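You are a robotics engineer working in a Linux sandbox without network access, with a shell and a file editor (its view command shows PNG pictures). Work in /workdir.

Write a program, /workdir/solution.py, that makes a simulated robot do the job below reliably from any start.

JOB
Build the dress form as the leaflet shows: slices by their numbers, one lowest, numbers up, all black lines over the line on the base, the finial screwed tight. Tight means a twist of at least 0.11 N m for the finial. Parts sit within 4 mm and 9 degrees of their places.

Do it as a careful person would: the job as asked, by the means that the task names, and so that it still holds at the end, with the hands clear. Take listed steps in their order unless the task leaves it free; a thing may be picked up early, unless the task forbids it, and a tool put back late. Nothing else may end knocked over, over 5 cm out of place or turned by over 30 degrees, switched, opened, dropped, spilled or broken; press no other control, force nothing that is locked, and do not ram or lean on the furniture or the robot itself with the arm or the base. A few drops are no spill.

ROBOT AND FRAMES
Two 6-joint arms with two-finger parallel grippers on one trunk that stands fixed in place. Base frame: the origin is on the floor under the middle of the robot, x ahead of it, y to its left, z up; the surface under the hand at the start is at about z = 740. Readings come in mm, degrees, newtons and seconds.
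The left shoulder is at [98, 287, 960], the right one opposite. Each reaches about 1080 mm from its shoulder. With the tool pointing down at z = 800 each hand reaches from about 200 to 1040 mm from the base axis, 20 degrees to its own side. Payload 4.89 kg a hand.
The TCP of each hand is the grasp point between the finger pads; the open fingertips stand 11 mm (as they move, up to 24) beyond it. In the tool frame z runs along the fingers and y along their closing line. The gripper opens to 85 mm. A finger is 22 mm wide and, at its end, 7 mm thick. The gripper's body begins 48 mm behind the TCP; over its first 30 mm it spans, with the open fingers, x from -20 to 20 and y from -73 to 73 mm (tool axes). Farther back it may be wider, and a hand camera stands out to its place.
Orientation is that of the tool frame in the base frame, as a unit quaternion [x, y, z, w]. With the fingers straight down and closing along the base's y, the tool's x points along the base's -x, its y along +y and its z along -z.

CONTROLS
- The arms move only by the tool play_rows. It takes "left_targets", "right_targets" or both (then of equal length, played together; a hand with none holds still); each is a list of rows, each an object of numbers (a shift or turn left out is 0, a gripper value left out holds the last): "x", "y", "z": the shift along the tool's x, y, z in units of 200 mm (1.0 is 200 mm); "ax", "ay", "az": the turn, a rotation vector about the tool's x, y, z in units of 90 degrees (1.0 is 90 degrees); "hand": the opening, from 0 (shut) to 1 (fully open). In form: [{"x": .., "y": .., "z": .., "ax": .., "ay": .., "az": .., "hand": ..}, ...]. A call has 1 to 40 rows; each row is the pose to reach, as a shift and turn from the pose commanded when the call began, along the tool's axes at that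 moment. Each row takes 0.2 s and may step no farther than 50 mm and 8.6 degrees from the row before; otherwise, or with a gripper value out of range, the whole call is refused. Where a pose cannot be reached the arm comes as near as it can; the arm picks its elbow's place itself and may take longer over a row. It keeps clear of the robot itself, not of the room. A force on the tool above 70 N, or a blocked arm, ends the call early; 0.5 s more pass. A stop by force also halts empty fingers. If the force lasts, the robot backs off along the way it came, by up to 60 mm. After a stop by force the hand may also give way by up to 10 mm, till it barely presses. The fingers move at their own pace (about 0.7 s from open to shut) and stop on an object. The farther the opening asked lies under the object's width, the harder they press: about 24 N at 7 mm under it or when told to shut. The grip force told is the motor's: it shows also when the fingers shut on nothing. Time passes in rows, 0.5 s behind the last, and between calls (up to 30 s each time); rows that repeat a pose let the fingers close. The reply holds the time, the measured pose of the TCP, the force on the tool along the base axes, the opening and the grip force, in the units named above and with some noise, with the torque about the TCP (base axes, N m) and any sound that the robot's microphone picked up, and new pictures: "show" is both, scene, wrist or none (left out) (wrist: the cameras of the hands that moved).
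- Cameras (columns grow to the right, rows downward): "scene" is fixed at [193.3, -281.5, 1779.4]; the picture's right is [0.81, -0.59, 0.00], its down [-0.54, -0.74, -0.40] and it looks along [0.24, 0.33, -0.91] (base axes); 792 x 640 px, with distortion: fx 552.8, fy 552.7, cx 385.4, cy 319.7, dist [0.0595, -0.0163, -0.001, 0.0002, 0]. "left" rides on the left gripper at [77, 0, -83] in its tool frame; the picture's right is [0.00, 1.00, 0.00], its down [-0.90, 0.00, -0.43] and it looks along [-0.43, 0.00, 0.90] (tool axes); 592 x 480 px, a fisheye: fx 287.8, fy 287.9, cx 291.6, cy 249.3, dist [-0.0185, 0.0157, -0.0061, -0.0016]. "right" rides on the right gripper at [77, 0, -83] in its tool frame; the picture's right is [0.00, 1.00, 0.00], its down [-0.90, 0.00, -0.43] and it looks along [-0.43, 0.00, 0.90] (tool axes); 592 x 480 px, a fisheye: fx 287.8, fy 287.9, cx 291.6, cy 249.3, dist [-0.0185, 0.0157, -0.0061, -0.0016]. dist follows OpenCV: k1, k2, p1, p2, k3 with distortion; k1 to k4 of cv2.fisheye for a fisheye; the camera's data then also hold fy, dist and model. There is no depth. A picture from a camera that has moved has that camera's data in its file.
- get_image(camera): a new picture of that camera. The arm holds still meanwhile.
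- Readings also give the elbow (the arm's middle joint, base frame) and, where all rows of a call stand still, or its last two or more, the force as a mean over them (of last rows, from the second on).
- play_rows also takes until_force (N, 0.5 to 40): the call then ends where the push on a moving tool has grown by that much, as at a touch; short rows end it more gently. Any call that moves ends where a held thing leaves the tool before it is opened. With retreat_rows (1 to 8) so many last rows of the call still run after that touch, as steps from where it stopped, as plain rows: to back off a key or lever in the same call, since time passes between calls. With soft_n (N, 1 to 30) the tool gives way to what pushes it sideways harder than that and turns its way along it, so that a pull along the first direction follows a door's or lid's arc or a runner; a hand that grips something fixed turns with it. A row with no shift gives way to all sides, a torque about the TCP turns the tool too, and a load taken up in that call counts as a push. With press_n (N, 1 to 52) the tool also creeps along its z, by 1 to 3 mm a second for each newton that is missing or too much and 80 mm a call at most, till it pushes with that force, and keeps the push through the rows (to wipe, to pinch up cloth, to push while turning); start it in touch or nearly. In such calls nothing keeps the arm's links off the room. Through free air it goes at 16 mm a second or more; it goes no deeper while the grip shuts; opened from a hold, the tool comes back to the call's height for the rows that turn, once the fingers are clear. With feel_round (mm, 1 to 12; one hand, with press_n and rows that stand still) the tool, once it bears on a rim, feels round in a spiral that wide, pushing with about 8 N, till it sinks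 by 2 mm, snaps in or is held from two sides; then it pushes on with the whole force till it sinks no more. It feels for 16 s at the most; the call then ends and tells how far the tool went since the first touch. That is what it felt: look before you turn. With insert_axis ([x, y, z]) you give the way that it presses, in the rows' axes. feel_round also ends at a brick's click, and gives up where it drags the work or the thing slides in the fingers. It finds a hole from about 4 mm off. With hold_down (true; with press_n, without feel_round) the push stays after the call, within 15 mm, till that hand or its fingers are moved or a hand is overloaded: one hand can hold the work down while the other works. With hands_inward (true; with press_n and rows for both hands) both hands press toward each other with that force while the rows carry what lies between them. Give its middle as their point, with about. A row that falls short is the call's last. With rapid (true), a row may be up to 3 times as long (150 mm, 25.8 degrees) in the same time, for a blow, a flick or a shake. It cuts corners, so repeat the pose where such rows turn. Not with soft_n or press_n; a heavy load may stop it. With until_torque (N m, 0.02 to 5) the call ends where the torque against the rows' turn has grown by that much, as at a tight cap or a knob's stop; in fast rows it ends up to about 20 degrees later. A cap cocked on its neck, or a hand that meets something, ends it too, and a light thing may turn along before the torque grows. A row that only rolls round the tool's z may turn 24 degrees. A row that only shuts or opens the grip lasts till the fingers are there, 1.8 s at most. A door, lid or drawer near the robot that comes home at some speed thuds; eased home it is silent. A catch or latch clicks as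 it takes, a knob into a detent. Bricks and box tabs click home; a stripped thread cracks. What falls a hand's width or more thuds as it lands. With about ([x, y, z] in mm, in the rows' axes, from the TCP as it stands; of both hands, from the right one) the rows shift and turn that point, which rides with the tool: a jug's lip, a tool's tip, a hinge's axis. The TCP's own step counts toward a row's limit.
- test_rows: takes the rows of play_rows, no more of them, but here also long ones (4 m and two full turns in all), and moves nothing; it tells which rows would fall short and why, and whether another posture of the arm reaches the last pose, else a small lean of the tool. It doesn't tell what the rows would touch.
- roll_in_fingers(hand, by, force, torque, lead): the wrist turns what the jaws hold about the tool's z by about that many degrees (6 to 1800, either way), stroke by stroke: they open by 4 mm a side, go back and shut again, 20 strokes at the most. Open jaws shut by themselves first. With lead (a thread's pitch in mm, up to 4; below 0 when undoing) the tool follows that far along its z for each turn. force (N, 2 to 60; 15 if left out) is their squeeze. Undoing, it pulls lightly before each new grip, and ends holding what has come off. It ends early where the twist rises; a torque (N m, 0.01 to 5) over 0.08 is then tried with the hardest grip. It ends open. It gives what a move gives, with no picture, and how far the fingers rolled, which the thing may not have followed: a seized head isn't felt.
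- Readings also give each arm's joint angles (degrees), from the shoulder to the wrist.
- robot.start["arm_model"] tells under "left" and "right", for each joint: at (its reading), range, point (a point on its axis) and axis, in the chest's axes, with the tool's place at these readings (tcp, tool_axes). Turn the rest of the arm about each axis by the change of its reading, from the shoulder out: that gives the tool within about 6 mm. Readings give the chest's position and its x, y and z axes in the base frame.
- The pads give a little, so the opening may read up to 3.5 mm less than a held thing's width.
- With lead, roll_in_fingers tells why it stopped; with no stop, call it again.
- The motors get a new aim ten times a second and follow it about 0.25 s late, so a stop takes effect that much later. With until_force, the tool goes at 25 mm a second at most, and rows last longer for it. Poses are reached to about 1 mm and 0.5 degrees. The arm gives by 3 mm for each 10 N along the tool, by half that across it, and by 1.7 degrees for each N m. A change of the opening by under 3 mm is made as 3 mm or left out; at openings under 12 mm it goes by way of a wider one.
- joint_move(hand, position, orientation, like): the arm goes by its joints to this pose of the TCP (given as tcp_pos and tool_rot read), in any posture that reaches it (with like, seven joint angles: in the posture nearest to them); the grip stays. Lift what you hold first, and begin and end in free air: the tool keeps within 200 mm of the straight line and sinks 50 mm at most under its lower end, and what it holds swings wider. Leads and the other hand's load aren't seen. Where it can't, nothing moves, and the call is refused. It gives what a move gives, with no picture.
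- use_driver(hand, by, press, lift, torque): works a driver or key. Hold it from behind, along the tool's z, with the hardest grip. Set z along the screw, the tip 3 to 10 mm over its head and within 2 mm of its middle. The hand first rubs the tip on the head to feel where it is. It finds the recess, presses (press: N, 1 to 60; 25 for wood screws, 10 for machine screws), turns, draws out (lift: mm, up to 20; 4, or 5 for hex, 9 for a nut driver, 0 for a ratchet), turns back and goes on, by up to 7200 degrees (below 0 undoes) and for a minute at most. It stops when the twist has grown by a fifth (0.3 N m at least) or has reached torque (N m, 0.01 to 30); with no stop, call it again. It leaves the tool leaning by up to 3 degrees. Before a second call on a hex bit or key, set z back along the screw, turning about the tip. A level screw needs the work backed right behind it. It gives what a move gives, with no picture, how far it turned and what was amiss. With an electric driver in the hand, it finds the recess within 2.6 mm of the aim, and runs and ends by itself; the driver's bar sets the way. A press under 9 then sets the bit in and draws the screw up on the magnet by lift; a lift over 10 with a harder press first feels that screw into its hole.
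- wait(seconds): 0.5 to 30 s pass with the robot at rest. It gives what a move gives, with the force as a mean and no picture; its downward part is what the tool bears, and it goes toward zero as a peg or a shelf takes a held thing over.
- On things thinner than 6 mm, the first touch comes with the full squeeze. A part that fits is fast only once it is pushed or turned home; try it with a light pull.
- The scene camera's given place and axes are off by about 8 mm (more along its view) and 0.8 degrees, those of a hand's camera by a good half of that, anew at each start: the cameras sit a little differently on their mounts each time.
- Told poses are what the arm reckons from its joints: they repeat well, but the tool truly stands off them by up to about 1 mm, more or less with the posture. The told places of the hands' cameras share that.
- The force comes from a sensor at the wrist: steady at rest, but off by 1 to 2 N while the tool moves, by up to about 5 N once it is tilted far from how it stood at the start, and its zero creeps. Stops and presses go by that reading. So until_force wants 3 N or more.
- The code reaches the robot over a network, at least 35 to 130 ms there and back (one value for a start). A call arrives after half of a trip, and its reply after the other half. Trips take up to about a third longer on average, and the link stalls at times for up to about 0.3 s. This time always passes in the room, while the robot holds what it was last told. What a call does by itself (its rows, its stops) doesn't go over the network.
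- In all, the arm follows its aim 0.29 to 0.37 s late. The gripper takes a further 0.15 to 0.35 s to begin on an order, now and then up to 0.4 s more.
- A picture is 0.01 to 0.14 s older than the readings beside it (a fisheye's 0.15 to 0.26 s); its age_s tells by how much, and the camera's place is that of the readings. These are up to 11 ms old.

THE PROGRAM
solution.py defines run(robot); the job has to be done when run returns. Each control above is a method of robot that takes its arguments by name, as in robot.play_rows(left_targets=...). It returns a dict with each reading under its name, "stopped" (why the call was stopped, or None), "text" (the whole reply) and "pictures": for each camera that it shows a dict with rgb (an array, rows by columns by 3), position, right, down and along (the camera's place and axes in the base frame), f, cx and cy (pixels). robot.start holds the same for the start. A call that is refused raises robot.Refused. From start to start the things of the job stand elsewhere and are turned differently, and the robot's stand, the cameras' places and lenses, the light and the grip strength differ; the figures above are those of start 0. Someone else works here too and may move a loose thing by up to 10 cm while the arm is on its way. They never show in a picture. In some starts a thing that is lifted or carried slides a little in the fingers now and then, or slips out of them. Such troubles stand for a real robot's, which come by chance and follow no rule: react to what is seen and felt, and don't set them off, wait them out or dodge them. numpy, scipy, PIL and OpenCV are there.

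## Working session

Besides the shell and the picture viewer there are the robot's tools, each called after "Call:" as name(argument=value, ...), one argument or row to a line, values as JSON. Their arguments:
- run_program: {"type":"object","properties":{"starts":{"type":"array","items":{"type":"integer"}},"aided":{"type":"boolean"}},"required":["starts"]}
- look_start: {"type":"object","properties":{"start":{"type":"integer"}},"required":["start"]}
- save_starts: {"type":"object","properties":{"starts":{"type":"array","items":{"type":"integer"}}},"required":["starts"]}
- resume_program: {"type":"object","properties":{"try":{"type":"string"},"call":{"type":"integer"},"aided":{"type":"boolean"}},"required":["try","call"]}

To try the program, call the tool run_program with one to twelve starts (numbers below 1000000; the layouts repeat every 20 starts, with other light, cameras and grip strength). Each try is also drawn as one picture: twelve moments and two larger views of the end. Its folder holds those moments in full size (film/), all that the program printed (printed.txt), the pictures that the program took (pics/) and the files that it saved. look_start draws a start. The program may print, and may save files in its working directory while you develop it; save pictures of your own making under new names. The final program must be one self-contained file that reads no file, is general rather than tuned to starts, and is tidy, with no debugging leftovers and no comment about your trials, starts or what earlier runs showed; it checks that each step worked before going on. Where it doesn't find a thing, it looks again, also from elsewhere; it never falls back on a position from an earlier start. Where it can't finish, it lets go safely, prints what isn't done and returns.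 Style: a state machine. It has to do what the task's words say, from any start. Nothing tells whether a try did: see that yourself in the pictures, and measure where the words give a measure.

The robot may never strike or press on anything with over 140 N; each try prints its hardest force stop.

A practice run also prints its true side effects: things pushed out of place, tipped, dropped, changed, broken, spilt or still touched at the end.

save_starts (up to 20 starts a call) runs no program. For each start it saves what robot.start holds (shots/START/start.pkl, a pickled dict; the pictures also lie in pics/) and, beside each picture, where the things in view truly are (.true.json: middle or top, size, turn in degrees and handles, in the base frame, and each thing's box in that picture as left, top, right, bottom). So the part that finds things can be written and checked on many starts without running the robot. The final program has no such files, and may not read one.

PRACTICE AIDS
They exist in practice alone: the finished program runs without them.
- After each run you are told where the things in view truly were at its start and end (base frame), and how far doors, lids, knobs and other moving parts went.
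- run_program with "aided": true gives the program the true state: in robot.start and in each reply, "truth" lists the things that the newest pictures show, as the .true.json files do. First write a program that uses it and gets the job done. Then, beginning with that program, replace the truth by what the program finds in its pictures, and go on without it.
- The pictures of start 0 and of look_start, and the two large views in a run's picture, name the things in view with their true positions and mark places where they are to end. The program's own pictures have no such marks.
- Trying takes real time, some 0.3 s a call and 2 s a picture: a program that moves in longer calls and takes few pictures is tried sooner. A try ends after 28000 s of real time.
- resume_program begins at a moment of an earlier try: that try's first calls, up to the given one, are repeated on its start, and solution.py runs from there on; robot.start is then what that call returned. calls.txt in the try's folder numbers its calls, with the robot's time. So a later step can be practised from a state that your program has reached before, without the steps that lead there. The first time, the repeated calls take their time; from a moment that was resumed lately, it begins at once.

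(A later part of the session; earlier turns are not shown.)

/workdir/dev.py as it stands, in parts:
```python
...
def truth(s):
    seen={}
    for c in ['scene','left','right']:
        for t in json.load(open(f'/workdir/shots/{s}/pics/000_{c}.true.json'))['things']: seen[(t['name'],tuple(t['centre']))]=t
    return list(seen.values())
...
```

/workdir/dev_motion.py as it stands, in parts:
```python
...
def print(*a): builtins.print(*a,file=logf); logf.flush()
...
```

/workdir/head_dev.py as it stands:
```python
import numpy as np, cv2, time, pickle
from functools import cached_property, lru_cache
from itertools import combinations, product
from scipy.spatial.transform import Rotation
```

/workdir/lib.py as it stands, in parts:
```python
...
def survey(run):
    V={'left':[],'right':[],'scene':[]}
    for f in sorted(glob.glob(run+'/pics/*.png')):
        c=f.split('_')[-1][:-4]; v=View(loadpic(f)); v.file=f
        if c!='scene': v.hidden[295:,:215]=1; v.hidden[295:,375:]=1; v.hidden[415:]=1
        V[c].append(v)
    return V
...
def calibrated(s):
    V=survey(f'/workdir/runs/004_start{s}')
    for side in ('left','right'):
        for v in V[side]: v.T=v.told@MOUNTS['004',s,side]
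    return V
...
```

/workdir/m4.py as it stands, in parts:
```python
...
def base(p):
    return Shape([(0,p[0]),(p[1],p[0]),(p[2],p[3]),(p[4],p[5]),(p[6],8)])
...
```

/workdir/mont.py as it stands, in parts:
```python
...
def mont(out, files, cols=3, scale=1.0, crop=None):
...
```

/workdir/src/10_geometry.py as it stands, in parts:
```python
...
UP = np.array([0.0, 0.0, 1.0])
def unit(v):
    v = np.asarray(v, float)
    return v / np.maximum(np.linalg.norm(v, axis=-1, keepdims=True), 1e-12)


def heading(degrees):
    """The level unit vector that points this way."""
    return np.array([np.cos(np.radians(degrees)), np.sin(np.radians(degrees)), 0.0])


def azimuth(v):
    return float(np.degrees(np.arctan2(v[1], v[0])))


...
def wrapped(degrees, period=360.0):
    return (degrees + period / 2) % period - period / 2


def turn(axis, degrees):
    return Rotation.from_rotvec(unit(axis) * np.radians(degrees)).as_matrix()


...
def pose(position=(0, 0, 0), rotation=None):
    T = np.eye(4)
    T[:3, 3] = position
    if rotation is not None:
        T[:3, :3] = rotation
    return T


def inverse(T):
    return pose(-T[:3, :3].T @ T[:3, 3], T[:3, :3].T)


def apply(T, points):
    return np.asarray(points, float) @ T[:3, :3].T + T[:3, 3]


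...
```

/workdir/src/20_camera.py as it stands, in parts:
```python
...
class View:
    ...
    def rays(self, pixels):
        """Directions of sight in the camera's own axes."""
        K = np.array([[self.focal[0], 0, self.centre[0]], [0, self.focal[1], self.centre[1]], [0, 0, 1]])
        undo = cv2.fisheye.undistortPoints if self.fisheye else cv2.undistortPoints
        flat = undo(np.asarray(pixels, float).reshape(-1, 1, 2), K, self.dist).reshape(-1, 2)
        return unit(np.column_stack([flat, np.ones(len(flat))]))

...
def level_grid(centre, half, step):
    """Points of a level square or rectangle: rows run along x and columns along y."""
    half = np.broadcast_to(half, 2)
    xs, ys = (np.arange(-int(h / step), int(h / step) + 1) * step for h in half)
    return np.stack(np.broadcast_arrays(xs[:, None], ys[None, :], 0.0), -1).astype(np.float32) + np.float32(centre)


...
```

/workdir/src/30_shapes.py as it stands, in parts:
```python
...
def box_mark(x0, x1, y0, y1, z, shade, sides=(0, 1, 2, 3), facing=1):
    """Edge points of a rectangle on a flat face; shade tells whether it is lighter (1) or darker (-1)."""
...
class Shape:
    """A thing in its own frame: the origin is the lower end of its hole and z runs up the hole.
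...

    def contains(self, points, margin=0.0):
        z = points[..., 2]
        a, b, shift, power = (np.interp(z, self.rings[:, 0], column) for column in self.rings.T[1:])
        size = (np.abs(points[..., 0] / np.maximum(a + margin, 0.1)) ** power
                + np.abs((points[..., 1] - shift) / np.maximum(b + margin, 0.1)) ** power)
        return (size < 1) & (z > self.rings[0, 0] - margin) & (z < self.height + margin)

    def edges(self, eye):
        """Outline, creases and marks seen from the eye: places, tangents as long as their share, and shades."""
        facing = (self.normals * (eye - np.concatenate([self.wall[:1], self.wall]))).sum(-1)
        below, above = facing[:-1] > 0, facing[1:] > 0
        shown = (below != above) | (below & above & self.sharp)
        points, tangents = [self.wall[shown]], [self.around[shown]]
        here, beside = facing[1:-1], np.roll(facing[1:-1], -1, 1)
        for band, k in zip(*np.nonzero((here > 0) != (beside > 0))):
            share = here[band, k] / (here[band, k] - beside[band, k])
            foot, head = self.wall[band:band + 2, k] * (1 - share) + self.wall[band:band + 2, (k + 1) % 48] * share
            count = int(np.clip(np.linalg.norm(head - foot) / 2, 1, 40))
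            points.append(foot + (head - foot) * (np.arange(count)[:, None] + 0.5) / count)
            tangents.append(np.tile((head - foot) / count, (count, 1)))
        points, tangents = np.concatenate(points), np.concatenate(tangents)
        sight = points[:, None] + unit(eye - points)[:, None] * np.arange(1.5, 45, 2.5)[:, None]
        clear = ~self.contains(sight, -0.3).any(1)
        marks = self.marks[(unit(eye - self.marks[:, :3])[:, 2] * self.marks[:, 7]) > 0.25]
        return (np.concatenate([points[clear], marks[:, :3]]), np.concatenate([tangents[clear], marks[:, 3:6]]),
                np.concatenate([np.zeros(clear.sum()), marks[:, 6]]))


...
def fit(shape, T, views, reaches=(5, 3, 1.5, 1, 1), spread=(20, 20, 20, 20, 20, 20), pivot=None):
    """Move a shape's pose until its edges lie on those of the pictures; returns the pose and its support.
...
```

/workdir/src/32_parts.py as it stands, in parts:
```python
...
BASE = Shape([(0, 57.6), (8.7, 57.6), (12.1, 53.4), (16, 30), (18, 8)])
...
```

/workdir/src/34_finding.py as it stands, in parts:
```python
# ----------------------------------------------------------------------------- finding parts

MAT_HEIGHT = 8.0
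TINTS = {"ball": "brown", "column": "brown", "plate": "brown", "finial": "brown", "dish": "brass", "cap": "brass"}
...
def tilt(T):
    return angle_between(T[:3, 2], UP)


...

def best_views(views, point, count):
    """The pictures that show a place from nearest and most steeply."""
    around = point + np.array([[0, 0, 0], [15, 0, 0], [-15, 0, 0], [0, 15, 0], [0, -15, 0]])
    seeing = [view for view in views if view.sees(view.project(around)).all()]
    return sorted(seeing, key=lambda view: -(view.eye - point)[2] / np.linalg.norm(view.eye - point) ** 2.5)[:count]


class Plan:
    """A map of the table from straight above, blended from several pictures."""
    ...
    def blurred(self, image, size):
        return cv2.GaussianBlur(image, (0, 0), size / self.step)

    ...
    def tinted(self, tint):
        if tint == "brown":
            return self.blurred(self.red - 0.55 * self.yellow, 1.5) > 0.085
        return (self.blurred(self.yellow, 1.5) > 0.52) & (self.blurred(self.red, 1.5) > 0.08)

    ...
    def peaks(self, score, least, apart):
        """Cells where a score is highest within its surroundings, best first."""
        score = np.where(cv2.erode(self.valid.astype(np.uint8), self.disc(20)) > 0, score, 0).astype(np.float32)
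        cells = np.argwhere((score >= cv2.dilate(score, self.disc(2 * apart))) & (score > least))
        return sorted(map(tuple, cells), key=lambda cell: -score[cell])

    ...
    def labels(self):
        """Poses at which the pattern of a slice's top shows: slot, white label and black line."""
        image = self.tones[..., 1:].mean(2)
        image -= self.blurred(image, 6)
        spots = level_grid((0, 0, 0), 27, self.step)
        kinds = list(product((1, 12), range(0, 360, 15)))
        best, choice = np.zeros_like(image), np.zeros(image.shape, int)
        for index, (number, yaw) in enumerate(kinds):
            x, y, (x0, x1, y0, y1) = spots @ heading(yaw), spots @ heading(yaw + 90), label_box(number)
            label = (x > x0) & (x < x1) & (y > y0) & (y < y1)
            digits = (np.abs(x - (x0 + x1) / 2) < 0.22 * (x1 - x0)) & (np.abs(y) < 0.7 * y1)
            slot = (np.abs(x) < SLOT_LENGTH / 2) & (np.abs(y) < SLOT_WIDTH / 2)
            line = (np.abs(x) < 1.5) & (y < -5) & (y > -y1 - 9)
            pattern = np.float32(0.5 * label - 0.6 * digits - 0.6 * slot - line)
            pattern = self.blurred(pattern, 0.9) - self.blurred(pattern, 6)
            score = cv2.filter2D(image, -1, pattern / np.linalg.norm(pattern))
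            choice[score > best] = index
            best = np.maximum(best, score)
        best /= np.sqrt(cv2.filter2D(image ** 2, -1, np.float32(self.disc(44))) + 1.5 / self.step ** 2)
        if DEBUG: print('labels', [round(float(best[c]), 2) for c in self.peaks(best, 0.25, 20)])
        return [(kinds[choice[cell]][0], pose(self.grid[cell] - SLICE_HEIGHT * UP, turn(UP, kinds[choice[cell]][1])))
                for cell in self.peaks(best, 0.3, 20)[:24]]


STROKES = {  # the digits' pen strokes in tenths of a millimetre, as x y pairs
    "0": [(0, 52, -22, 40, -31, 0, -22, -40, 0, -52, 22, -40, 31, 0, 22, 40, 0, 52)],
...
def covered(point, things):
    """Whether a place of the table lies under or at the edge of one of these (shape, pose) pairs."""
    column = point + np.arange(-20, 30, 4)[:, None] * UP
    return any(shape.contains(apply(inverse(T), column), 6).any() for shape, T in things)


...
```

View /workdir/pics/a.png

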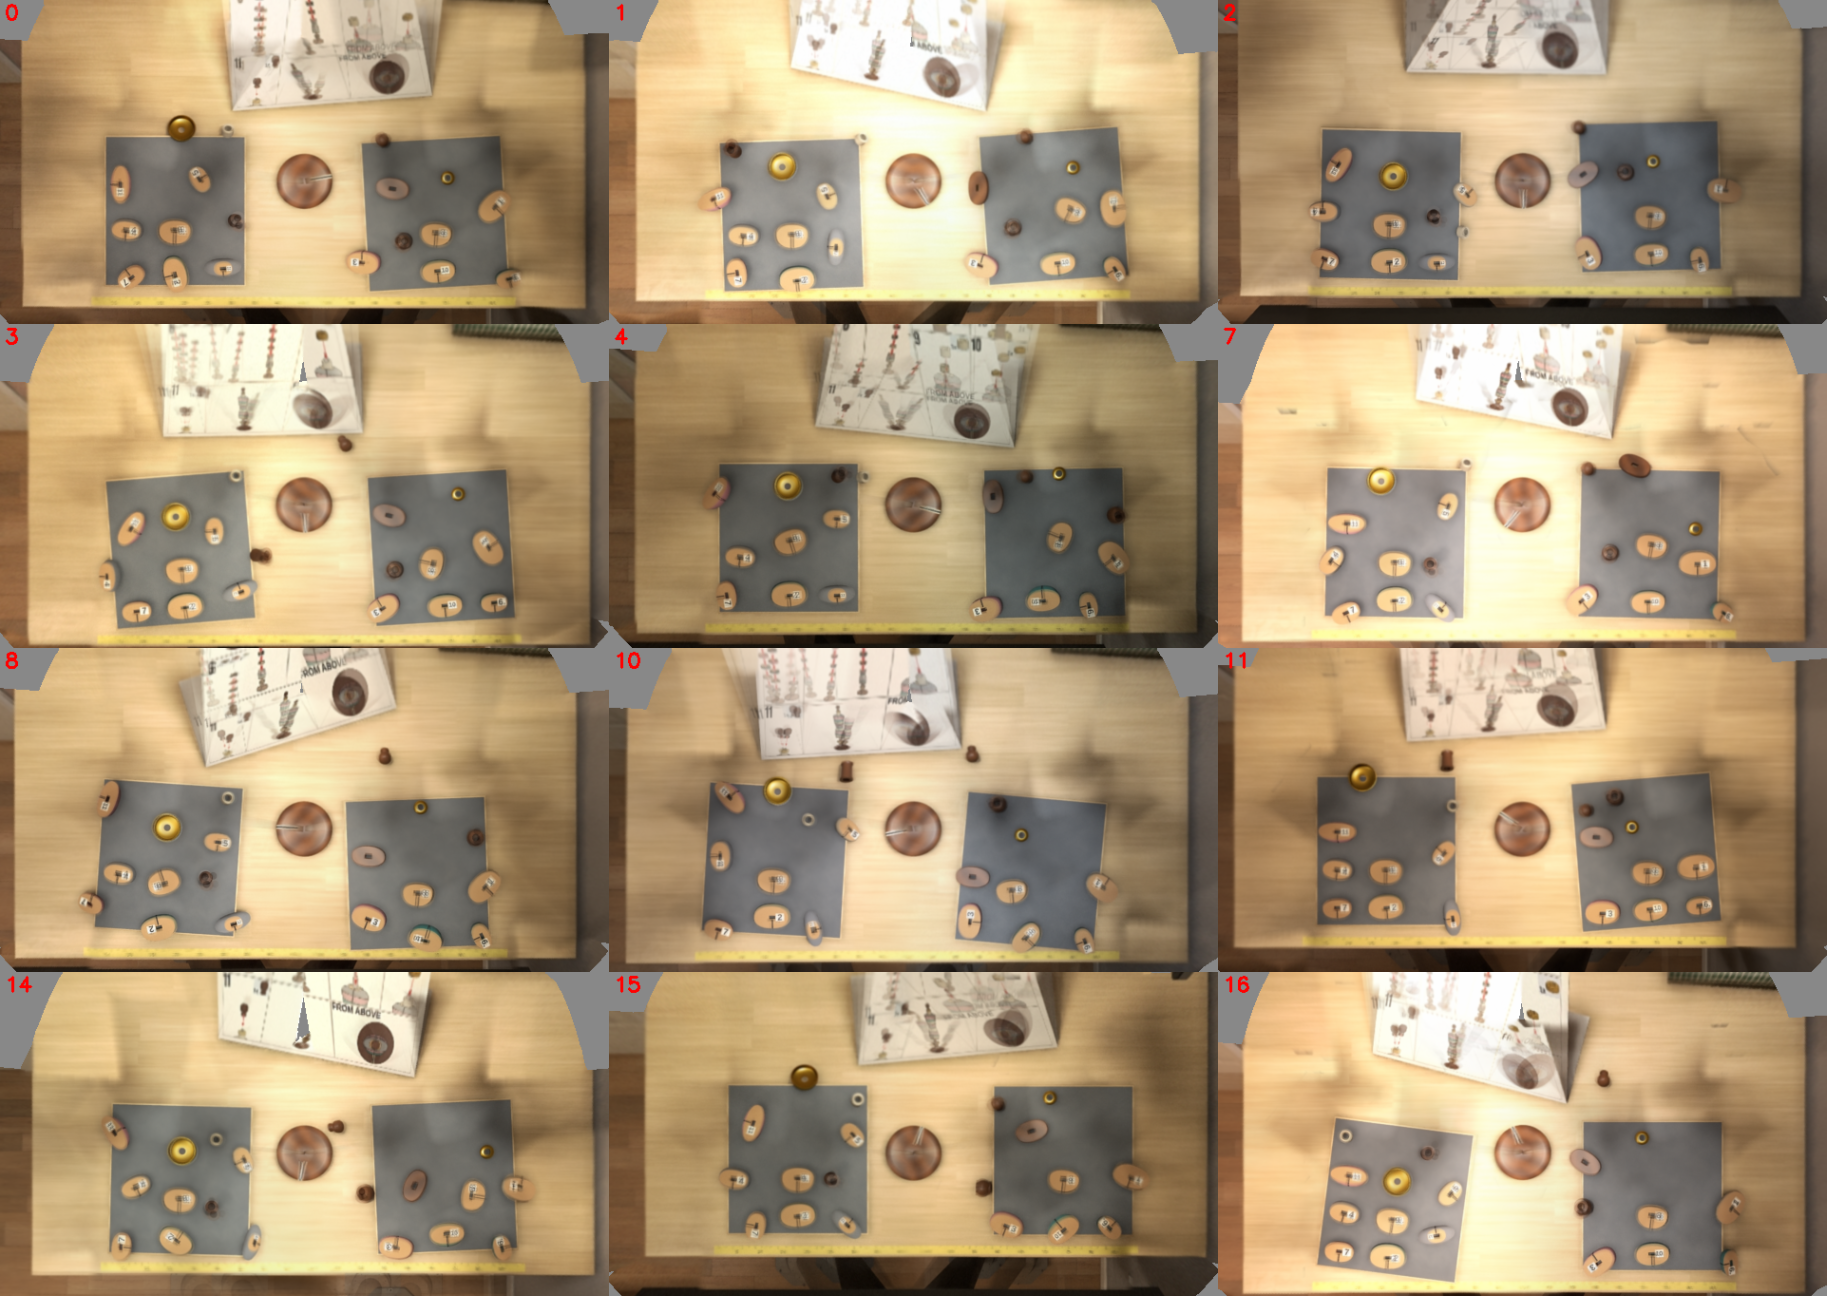

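```bash
cd /workdir
python3 - <<'E'
import re
s=open('src/30_shapes.py').read()
old=s[s.index("    def contains(self"):s.index("    def edges(self")]
new='''    def distance(self, points):
        """About how far these points lie outside the shape; below zero inside it."""
        z = points[..., 2]
        a, b, shift, power = (np.interp(z, self.rings[:, 0], column) for column in self.rings.T[1:])
        x, y = np.abs(points[..., 0]) + 1e-6, np.abs(points[..., 1] - shift)
        size = ((x / a) ** power + (y / b) ** power) ** (1 / power)
        return np.maximum(np.hypot(x, y) * (1 - 1 / size), np.maximum(self.rings[0, 0] - z, z - self.height))

'''
s=s.replace(old,new).replace("clear = ~self.contains(sight, -0.3).any(1)","clear = (self.distance(sight) > -0.3).all(1)")
s=s.replace("np.arange(1.5, 45, 2.5)[:, None]","np.array([1.5, 4, 7, 11, 17, 26, 40])[:, None]")
open('src/30_shapes.py','w').write(s)
s=open('src/34_finding.py').read()
s=s.replace("shape.contains(apply(inverse(T), column), 6).any()","shape.distance(apply(inverse(T), column)).min() < 6")
open('src/34_finding.py','w').write(s)
E
cat > t11.py <<'E'
from lib import *
import lib,sys
lib.DEBUG=False
ims=[]
for s in (0,1,2,3,4,7,8,10,11,14,15,16):
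    V=survey(f'/workdir/runs/004_start{s}'); tr=truth(s); b=np.array(tr[0]['centre'])
    views=V['left'][1:2]+V['right'][1:2]
    P=Plan(views,(600,0,750),(400,800),3.0)
    im=np.clip(np.exp(P.tones)-12,0,255).astype(np.uint8)[::-1,::-1,::-1].copy()
    cv2.putText(im,str(s),(5,20),0,.7,(0,0,255),2)
    ims.append(im)
mont('pics/a.png',ims,3,1)
E
python3 t11.py
```

```text
(no output)
```

View /workdir/pics/a.png

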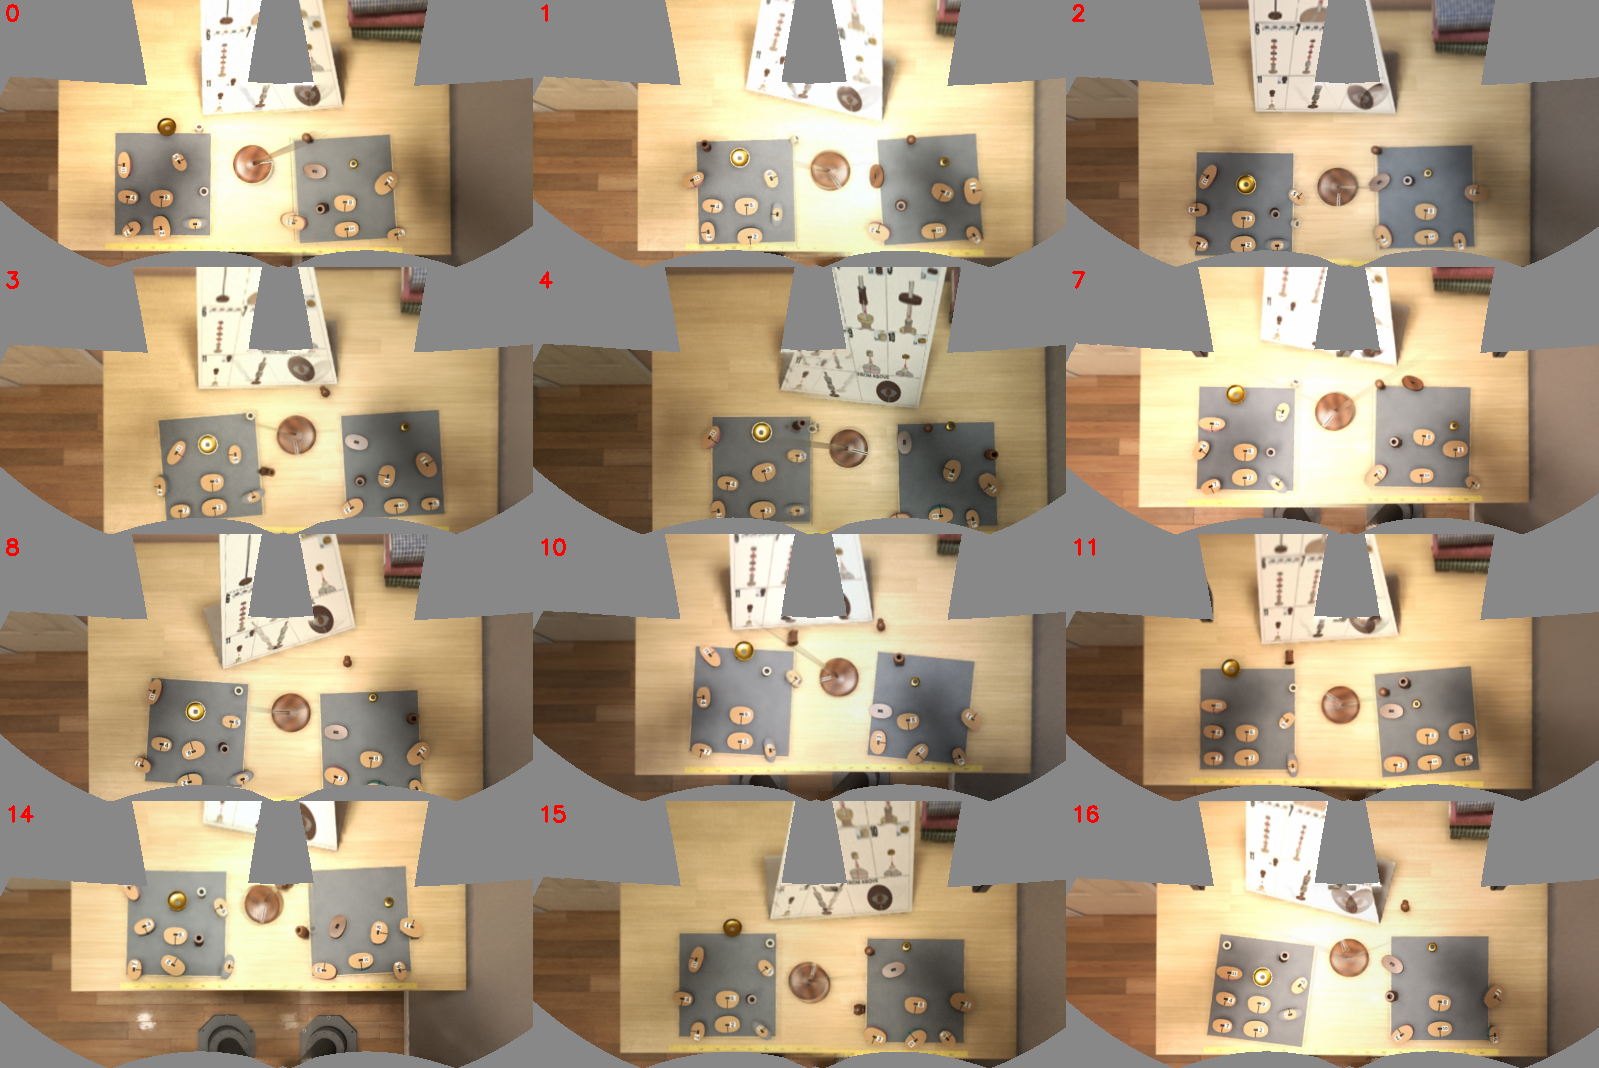

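```bash
cd /workdir; python3 - <<'E'
s=open('src/34_finding.py').read()
a=s.index("MAT_HEIGHT = 8.0"); b=s.index("def best_views"); c=s.index("STROKES = {")
head=s[a:b]; plan=s[b:c]; rest=s[c:]
open('src/33_plan.py','w').write("# ----------------------------------------------------------------------------- the table from above\n\n"+plan.replace("        if DEBUG: print('labels', [round(float(best[c]), 2) for c in self.peaks(best, 0.25, 20)])\n",""))
open('src/36_finding.py','w').write("# ----------------------------------------------------------------------------- finding parts\n\n"+head+rest)
import os; os.remove('src/34_finding.py')
E
cat > src/35_surroundings.py <<'E'
# ----------------------------------------------------------------------------- finding the base and its surroundings

MAT_HEIGHT = 8.0


def find_base(views, table):
    """Pose of the base with x along the rod's broad side, or None."""
    plan = Plan(views, (600, 0, table + 12), (450, 650), 2.5)
    radius = np.linalg.norm(level_grid((0, 0, 0), 80, plan.step), axis=2)
    disc, rim = np.float32(radius < BASE.radius - 4), np.float32((radius > BASE.radius + 4) & (radius < 80))
    score = cv2.filter2D(np.float32(plan.tinted("brown")), -1, disc / disc.sum() - rim / rim.sum())
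    for cell in plan.peaks(score, 0.35, 60)[:3]:
        T = pose((*plan.grid[cell][:2], table))
        near = best_views(views, T[:3, 3], 6)
        T, quality = fit(BASE, T, near, (10, 6, 3, 2, 1), (20, 20, 0.01, 0.01, 0.01, 0.01))
        yaw, contrast = find_line(T, near)
        if quality > 0.08 and contrast > 0.1:
            return pose(T[:3, 3], turn(UP, yaw + 90))
    return None


def find_line(base, views):
    """The direction of the dark line between two white ones on the base, and how well it shows."""
    angles, radii = np.arange(0, 360, 0.5), np.arange(26, 52, 2.0)
    out = np.array([heading(a) for a in angles])[:, None]
    middle = base[:3, 3] + out * radii[:, None] + np.interp(radii, *BASE.rings[:0:-1, 1::-1].T)[:, None] * UP
    score, count = np.zeros(len(angles)), np.zeros(len(angles))
    for view in views:
        tones, valid = view.plan(np.stack([middle + np.cross(UP, out) * side for side in (-8, -3.5, 0, 3.5, 8)]))
        blue, valid = tones[..., 2], valid.all(0)
        stripes = np.minimum(blue[1] - (blue[0] + blue[2]) / 2, blue[3] - (blue[4] + blue[2]) / 2)
        score += (stripes * valid).sum(1)
        count += valid.sum(1)
    score /= count + len(radii) / 2
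    return float(angles[score.argmax()]), float(score.max())


def find_wall(views, base):
    """The y at which the table's wood gives way to the wall on the right."""
    plan = Plan(views, base[:3, 3] + (-30, -600, 0), (200, 250), 2.5)
    yellow = np.ma.masked_array(plan.blurred(plan.yellow, 3), cv2.erode(np.uint8(plan.valid), plan.disc(20)) == 0)
    step = np.ma.median(yellow[:, 8:] - yellow[:, :-8], axis=0).filled(0)
    step[(~yellow.mask[:, :-8]).mean(0) < 0.3] = 0
    return float(plan.grid[0, np.argmax(step > 0.5 * step.max()) + 6, 1])


def find_mats(views, base):
    """Pose and half sizes of each grey mat."""
    plan = Plan(views, base[:3, 3] + (-60, 0, MAT_HEIGHT), (230, 560), 2.0)
    grey = (plan.yellow < 0.17) & (plan.red < 0.06) & (plan.tones.mean(2) < np.log(205)) & plan.valid
    grey = cv2.morphologyEx(np.uint8(grey), cv2.MORPH_OPEN, plan.disc(14))
    mats = []
    for outline in cv2.findContours(grey, cv2.RETR_EXTERNAL, cv2.CHAIN_APPROX_NONE)[0]:
        middle, size, yaw = cv2.minAreaRect(plan.grid[outline[:, 0, 1], outline[:, 0, 0], :2])
        if min(size) > 180:
            mats.append((pose((*middle, base[2, 3]), turn(UP, yaw)), np.array(size) / 2 + 3))
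    return mats


def raised_spots(views):
    """Places of marks that two views show alike."""
    sift = cv2.SIFT_create(900)
    features = [sift.detectAndCompute(cv2.cvtColor(view.rgb, cv2.COLOR_RGB2GRAY), 1 - view.hidden) for view in views]
    spots = [np.zeros((0, 3))]
    for (a, (keys_a, marks_a)), (b, (keys_b, marks_b)) in combinations(zip(views, features), 2):
        if min(len(keys_a), len(keys_b)) < 10:
            continue
        found = [m for m, n in cv2.BFMatcher().knnMatch(marks_a, marks_b, k=2) if m.distance < 0.7 * n.distance]
        if found:
            u = a.rays([keys_a[m.queryIdx].pt for m in found]) @ a.T[:3, :3].T
            v = b.rays([keys_b[m.trainIdx].pt for m in found]) @ b.T[:3, :3].T
            normal, line = np.cross(u, v), b.eye - a.eye
            depth = (np.cross(line, v) * normal).sum(1) / ((normal ** 2).sum(1) + 1e-9)
            good = (np.abs(unit(normal) @ line) < 2) & (np.linalg.norm(normal, axis=1) > 0.15) & (depth > 80)
            spots.append((a.eye + u * depth[:, None])[good])
    return np.concatenate(spots)


def find_leaflet(views, base):
    """Pose (z out of its face, x up its slope) and half sizes of the leaflet that leans behind the base, or None."""
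    spots = raised_spots(views)
    offsets = spots - base[:3, 3]
    spots = spots[(offsets[:, 0] > 80) & (offsets[:, 0] < 500) & (offsets[:, 2] > 20) & (offsets[:, 2] < 330)]
    if len(spots) < 20:
        return None
    corners = spots[np.random.default_rng(0).integers(len(spots), size=(3, 600))]
    normals = unit(np.cross(corners[1] - corners[0], corners[2] - corners[0]))
    on_plane = np.abs(normals @ spots.T - (normals * corners[0]).sum(1)[:, None]) < 4
    votes = on_plane.sum(1) * (np.abs(normals[:, 0]) > 0.5)
    if votes.max() < 15:
        return None
    spots = spots[on_plane[votes.argmax()]]
    normal = np.linalg.svd(spots - spots.mean(0), full_matrices=False)[2][2]
    normal *= -np.sign(normal[0])
    across = unit(np.cross(normal, UP))
    T = pose(spots.mean(0), np.column_stack([np.cross(across, normal), across, normal]))
    flat = apply(inverse(T), spots)[:, :2]
    low, high = np.sort(flat, axis=0)[[1, -2]] + [[-100, -25], [40, 25]]
    return T @ pose((*(low + high) / 2, 0)), (high - low) / 2


E
sed -i '/^MAT_HEIGHT = 8.0/d' src/36_finding.py
cat > t11.py <<'E'
from lib import *
import lib,sys
lib.DEBUG=False
ims=[]
for s in (0,1,2,3,4,7,8,10,11,14,15,16):
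    V=survey(f'/workdir/runs/004_start{s}'); tr=truth(s); b=np.array(tr[0]['centre'])
    views=V['left'][1:2]+V['right'][1:2]
    B=find_base(views,740); w=find_wall(views,B)
    print(s,'raw',B[:2,3]-b[:2],round(wrapped(azimuth(B[:,0])-tr[0]['yaw']),1),'wall',round(w-b[1]),end=' ')
    V=calibrated(s); views=V['left'][1:]+V['right'][1:]; t0=time.time()
    B=find_base(views,740); mats=find_mats(views,B); L=find_leaflet(views,B)
    print('cal',B[:2,3]-b[:2],round(wrapped(azimuth(B[:,0])-tr[0]['yaw']),1),np.round(find_line(B,best_views(views,B[:3,3],6))[1],2),[m[1].round() for m in mats],L and (L[1].round(),round(tilt(L[0]))),round(time.time()-t0,1))
    P=Plan(views,(b[0]+40,b[1],748),(340,640),2.0)
    im=np.clip(np.exp(P.tones)-12,0,255).astype(np.uint8)[:,:,::-1].copy()
    px=lambda p:np.int32((np.array(p)[...,:2]-P.grid[0,0,:2])[...,::-1]/2)
    for T,h in mats+([L] if L else []):
        c=apply(T,np.array([[1,1,0],[1,-1,0],[-1,-1,0],[-1,1,0]])*[*h,0])
        if c[2,2]<730:
            for i,j in ((2,1),(3,0)): c[i]+= (c[j]-c[i])*(740-c[i,2])/(c[j,2]-c[i,2])
        cv2.polylines(im,[px(c)],True,(0,0,255),1)
    cv2.polylines(im,[px([[0,w],[1200,w]])],False,(255,0,0),1)
    im=im[::-1,::-1].copy(); cv2.putText(im,str(s),(5,20),0,.7,(0,0,255),2)
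    ims.append(im)
mont('pics/a.png',ims,3,.95)
E
python3 t11.py
```

```text
Traceback (most recent call last):
  File "/workdir/t11.py", line 8, in <module>
    B=find_base(views,740); w=find_wall(views,B)
                              ~~~~~~~~~^^^^^^^^^
  File "/workdir/src/35_surroundings.py", line 40, in find_wall
    plan = Plan(views, base[:3, 3] + (-30, -600, 0), (200, 250), 2.5)
                       ~~~~^^^^^^^
TypeError: 'NoneType' object is not subscriptable
```

View /workdir/pics/a.png

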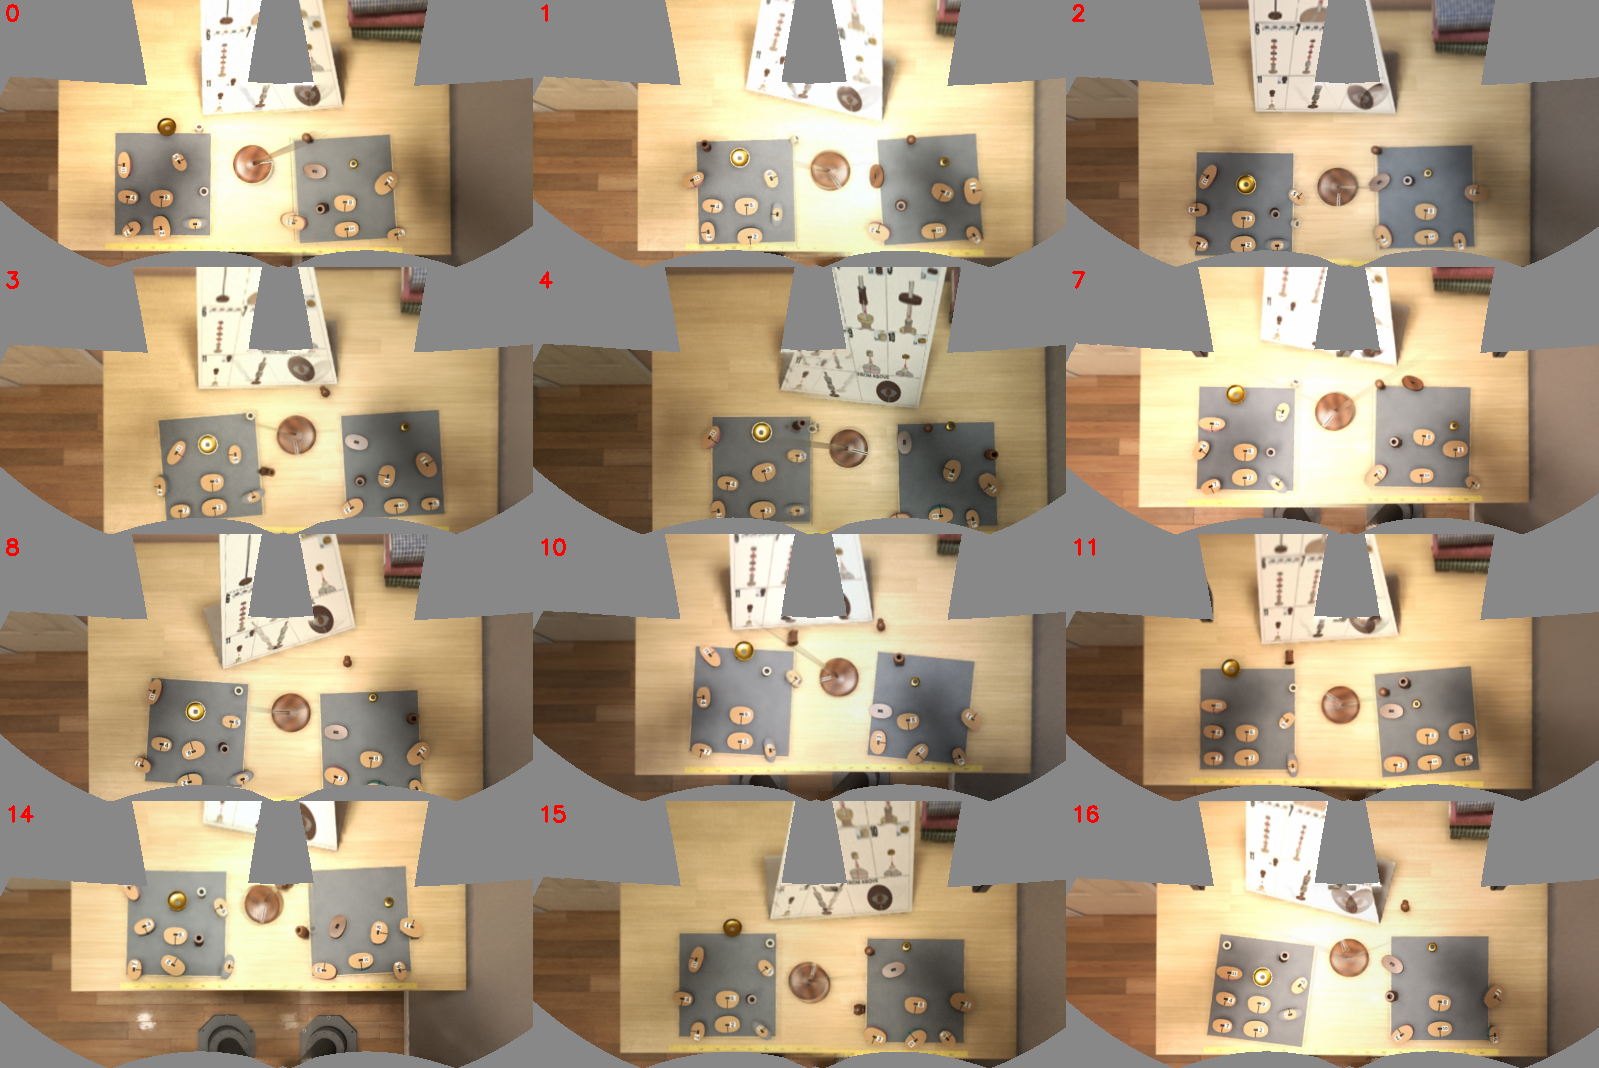

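```bash
cd /workdir; python3 - <<'E'
s=open('src/35_surroundings.py').read()
a=s.index("def find_base"); b=s.index("def find_line")
s=s[:a]+'''def find_base(views, table):
    """Where the base stands, as a pose without its turn, or None."""
    plan = Plan(views, (600, 0, table + 12), (450, 650), 2.5)
    radius = np.linalg.norm(level_grid((0, 0, 0), 80, plan.step), axis=2)
    disc, rim = np.float32(radius < BASE.radius - 4), np.float32((radius > BASE.radius + 4) & (radius < 80))
    score = cv2.filter2D(np.float32(plan.tinted("brown")), -1, disc / disc.sum() - rim / rim.sum())
    cells = plan.peaks(score, 0.5, 60)
    if not cells:
        return None
    print(round(score[cells[0]],2),end=' ')  #DEV
    T = pose((*plan.grid[cells[0]][:2], table))
    return fit(BASE, T, best_views(views, T[:3, 3], 6), (10, 6, 3, 2, 1), (20, 20, 0.01, 0.01, 0.01, 0.01))[0]


'''+s[b:]
open('src/35_surroundings.py','w').write(s)
s=open('t11.py').read()
s=s.replace("round(wrapped(azimuth(B[:,0])-tr[0]['yaw']),1),'wall'","'wall'").replace("round(wrapped(azimuth(B[:,0])-tr[0]['yaw']),1)","round(wrapped(find_line(B,best_views(views,B[:3,3],8))[0]+90-tr[0]['yaw']),1)")
open('t11.py','w').write(s)
E
python3 t11.py
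```

```text
0.86 0 raw [ 0.91 -2.23] wall -605 0.92 cal [-0.76 -0.28] -0.5 0.29 [array([145., 156.]), array([157., 147.])] (array([122., 216.]), 60) 2.0
0.68 1 raw [-4.67  4.69] wall -620 0.8 cal [-0.02  0.19] 0.5 0.31 [array([159., 149.]), array([159., 149.])] (array([159., 210.]), 60) 2.0
0.91 2 raw [ 2.25 -4.57] wall -592 0.95 cal [ 0.73 -1.17] 0.0 0.46 [array([159., 148.]), array([147., 157.])] (array([137., 191.]), 61) 1.6
0.81 3 raw [8.42 7.01] wall -613 0.88 cal [0.33 1.14] 0.5 0.38 [array([157., 152.]), array([158., 148.])] (array([157., 202.]), 61) 2.0
0.73 4 raw [-8.43  1.38] wall -609 0.8 cal [0.47 0.32] -0.5 0.43 [array([147., 157.]), array([158., 148.])] (array([169., 217.]), 60) 1.8
0.86 7 raw [-9.25 -5.2 ] wall -595 0.91 cal [0.48 0.05] 0.5 0.34 [array([147., 157.]), array([147., 156.])] (array([122., 193.]), 60) 2.0
0.87 8 raw [-2.47  2.91] wall -587 0.9 cal [-0.21  0.53] -0.5 0.22 [array([148., 158.]), array([157., 148.])] (array([149., 211.]), 60) 2.1
0.9 10 raw [ 0.73 -0.05] wall -593 0.94 cal [0.16 0.27] 0.0 0.31 [array([147., 157.]), array([149., 158.])] (array([157., 192.]), 60) 1.9
0.97 11 raw [-4.14  1.78] wall -588 0.96 cal [-0.73  0.34] 0.5 0.32 [array([156., 146.])] (array([149., 107.]), 61) 1.7
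0.77 14 raw [ 1.4  -7.18] wall -622 0.89 cal [-0.16 -0.16] -0.5 0.5 [array([158., 147.]), array([161., 163.])] (array([116., 203.]), 60) 1.9
0.79 15 raw [2.97 0.43] wall -635 0.9 cal [-0.34  0.05] 0.0 0.46 [array([156., 146.]), array([162., 146.])] (array([147., 210.]), 59) 1.8
0.86 16 raw [-5.83  4.12] wall -603 0.94 cal [ 1.04 -0.68] 0.5 0.41 [array([150., 156.])] (array([151., 193.]), 60) 2.1
```

View /workdir/pics/a.png

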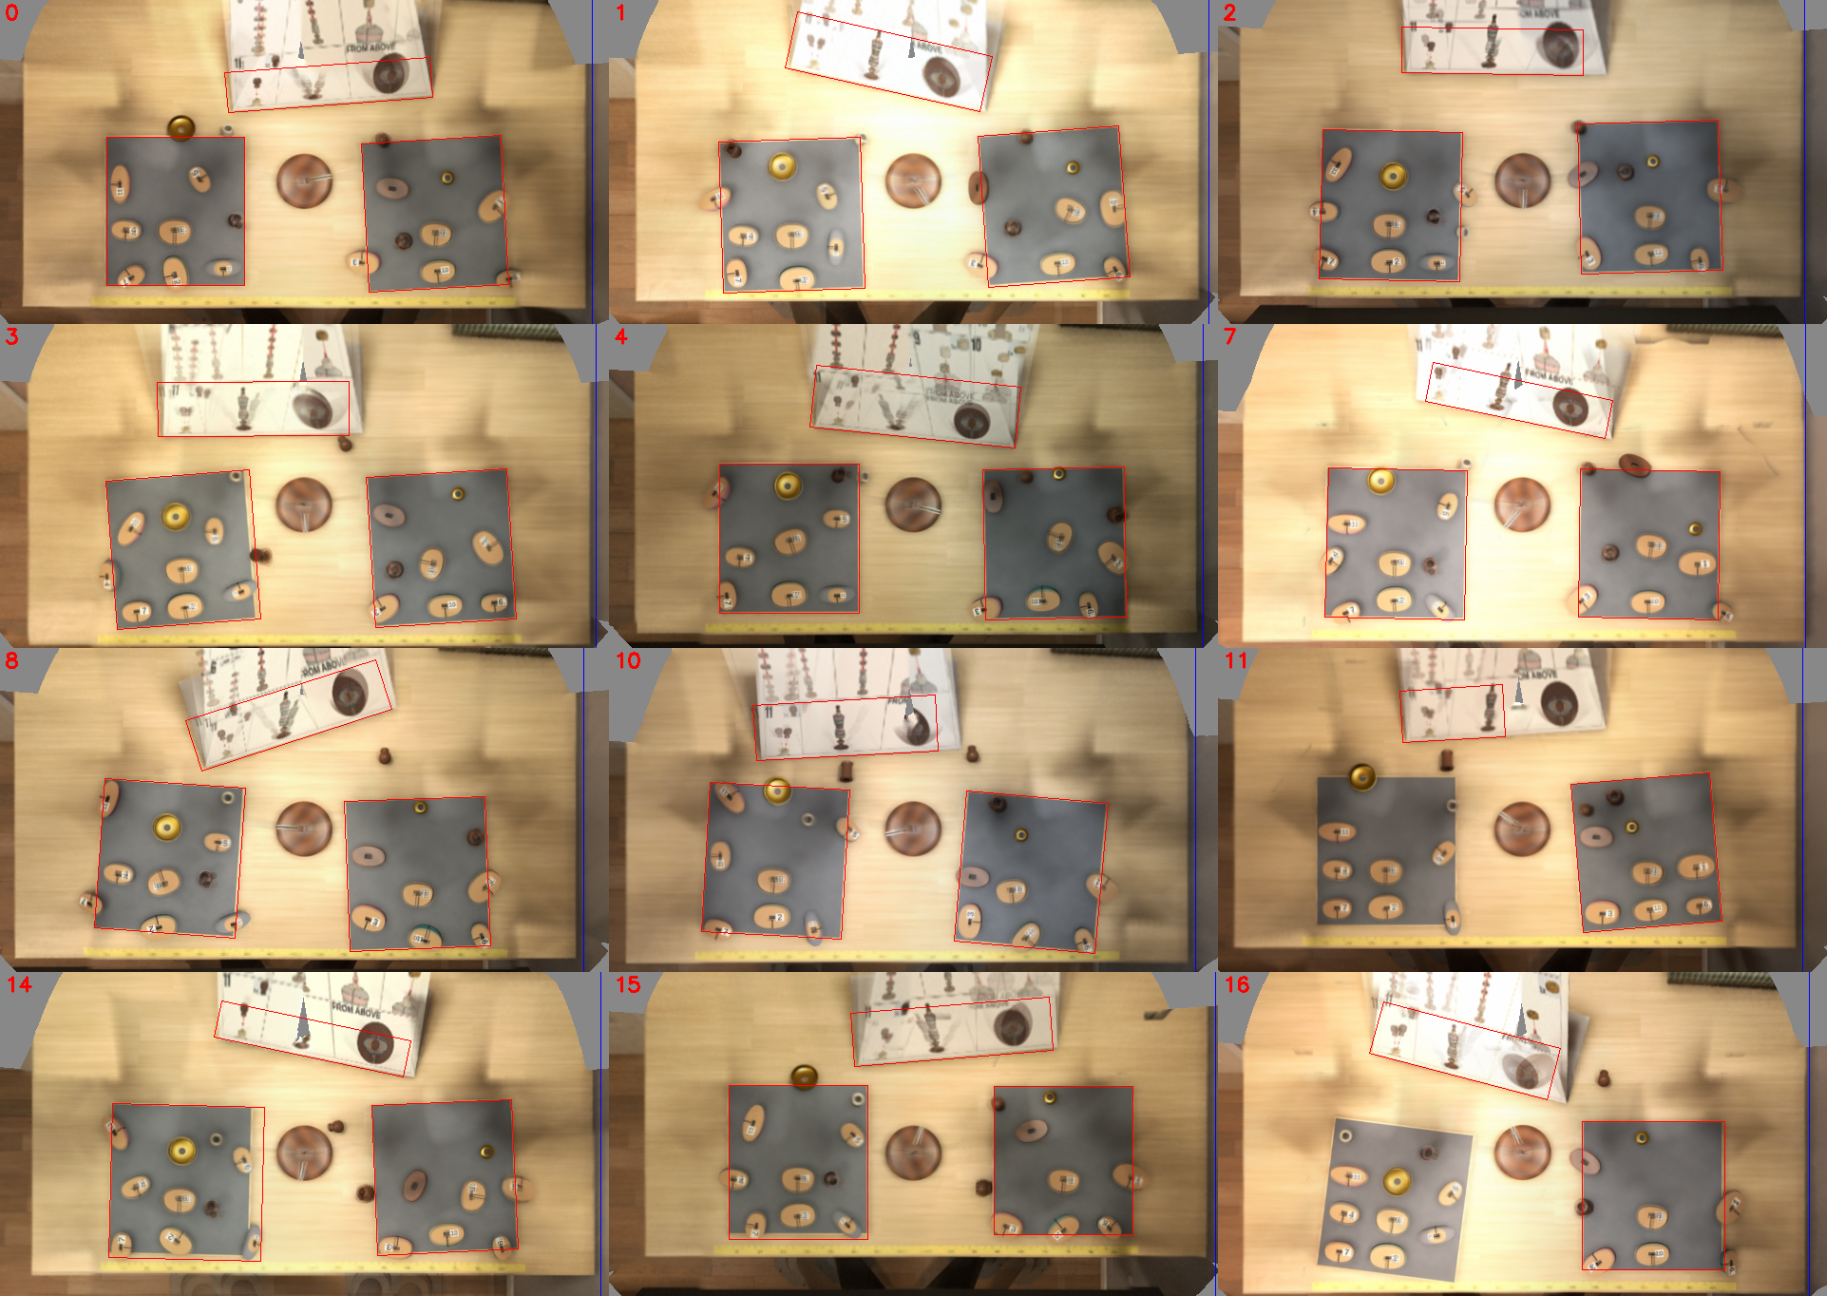

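```bash
cd /workdir; python3 - <<'E'
s=open('src/35_surroundings.py').read()
a=s.index("def find_mats"); b=s.index("def raised_spots")
s=s[:a]+'''def find_mats(views, base):
    """Poses of the two grey mats."""
    plan = Plan(views, base[:3, 3] + (-60, 0, MAT_HEIGHT), (260, 580), 4.0)
    grey = np.clip((np.percentile(plan.yellow[plan.valid], 50) - 0.12 - plan.yellow) / 0.1, -1, 1) * plan.valid
    grey = np.float32(np.where(plan.tones.mean(2) > np.log(225), -1, grey))
    spots, yaws = level_grid((0, 0, 0), 220, plan.step), np.arange(-90, 90, 3)
    scores = np.array([cv2.filter2D(grey, -1, np.float32((np.abs(spots @ turn(UP, yaw)) < MAT_HALF).all(2)),
                                    borderType=cv2.BORDER_CONSTANT) for yaw in yaws])
    felt = Shape([(0, 0.1), (0.1, 0.1)], box_mark(-153.5, 153.5, -143.5, 143.5, MAT_HEIGHT, -1))
    poses = [pose((*plan.grid[cell][:2], base[2, 3]), turn(UP, yaws[scores[:, cell[0], cell[1]].argmax()]))
             for cell in plan.peaks(scores.max(0), 1200, 250)[:2]]
    print([round(scores.max(0)[c]) for c in plan.peaks(scores.max(0), 0, 250)],end=' ')  #DEV
    return [fit(felt, T, best_views(views, T[:3, 3], 5), (12, 6, 3, 2), (20, 20, 0.01, 0.01, 0.01, 5))[0] for T in poses]


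'''+s[b:]
s=s.replace("MAT_HEIGHT = 8.0\n","MAT_HEIGHT = 8.0\nMAT_HALF = np.array([156.0, 146.0, MAT_HEIGHT])\nLEAFLET_WIDTH, LEAFLET_LENGTH = 420.0, 300.0\n")
s=s.replace("step.max()) + 6, 1]","step.max()) + 10, 1]")
a=s.index("    across = unit(np.cross(normal, UP))")
s=s[:a]+'''    across = unit(np.cross(normal, UP))
    slope = np.cross(across, normal)
    foot = spots.mean(0) - slope * (spots.mean(0)[2] - base[2, 3]) / slope[2]
    T = pose(foot, np.column_stack([slope, across, normal]))
    sheet = apply(T, level_grid((70, 0, 0), (55, LEAFLET_WIDTH), 3.0))
    yellow = np.ma.median([np.ma.masked_array(tones[..., 1] - tones[..., 2], ~valid).filled(np.nan)
                           for tones, valid in (view.plan(sheet) for view in views)], axis=0) if 0 else None
    seen = [np.ma.masked_array(tones[..., 1] - tones[..., 2], ~valid) for tones, valid in (v.plan(sheet) for v in views)]
    yellow = np.ma.median(np.ma.concatenate(seen), axis=0).filled(0.25)
    width = int(LEAFLET_WIDTH / 3)
    middle = (np.convolve(yellow, np.ones(width), "valid").argmin() + width / 2) * 3 - LEAFLET_WIDTH
    return T @ pose((0, middle, 0))


'''
a=s.index("    yellow = np.ma.median([np.ma.masked_array(tones"); b=s.index("    seen = [np.ma")
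s=s[:a]+s[b:]
s=s.replace("Pose (z out of its face, x up its slope) and half sizes of the leaflet that leans behind the base, or None.","Pose of the middle of the leaflet's foot, with x up its slope and z out of its face, or None.")
open('src/35_surroundings.py','w').write(s)
s=open('t11.py').read()
s=s.replace("[m[1].round() for m in mats],L and (L[1].round(),round(tilt(L[0])))","len(mats),round(tilt(L))").replace("mats+([L] if L else [])","[(m,MAT_HALF[:2]) for m in mats]+[(L@pose([150,0,0]),(150,210))]")
open('t11.py','w').write(s)
E
python3 t11.py
```

```text
0.86 0 raw [ 0.91 -2.23] wall -595 0.92 [3970, 3761] cal [-0.76 -0.28] -0.5 0.29 2 60 2.2
0.68 1 raw [-4.67  4.69] wall -610 0.8 [2745, 2163] cal [-0.02  0.19] 0.5 0.31 2 60 2.0
0.91 2 raw [ 2.25 -4.57] wall -582 0.95 [4079, 3124] cal [ 0.73 -1.17] 0.0 0.46 2 61 2.2
0.81 3 raw [8.42 7.01] wall -603 0.88 [3742, 2920] cal [0.33 1.14] 0.5 0.38 2 61 2.4
0.73 4 raw [-8.43  1.38] wall -599 0.8 [3914, 3362] cal [0.47 0.32] -0.5 0.43 2 60 1.8
0.86 7 raw [-9.25 -5.2 ] wall -585 0.91 [3044, 2850] cal [0.48 0.05] 0.5 0.34 2 60 2.2
0.87 8 raw [-2.47  2.91] wall -577 0.9 [3585, 3412] cal [-0.21  0.53] -0.5 0.22 2 60 2.1
0.9 10 raw [ 0.73 -0.05] wall -583 0.94 [3996, 3331] cal [0.16 0.27] 0.0 0.31 2 60 2.3
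0.97 11 raw [-4.14  1.78] wall -578 0.96 [3553, 3442] cal [-0.73  0.34] 0.5 0.32 2 61 2.1
0.77 14 raw [ 1.4  -7.18] wall -612 0.89 [3916, 3439] cal [-0.16 -0.16] -0.5 0.5 2 60 2.3
0.79 15 raw [2.97 0.43] wall -625 0.9 [3888, 3667] cal [-0.34  0.05] 0.0 0.46 2 59 2.1
0.86 16 raw [-5.83  4.12] wall -593 0.94 [4332, 2298] cal [ 1.04 -0.68] 0.5 0.41 2 60 2.3
```

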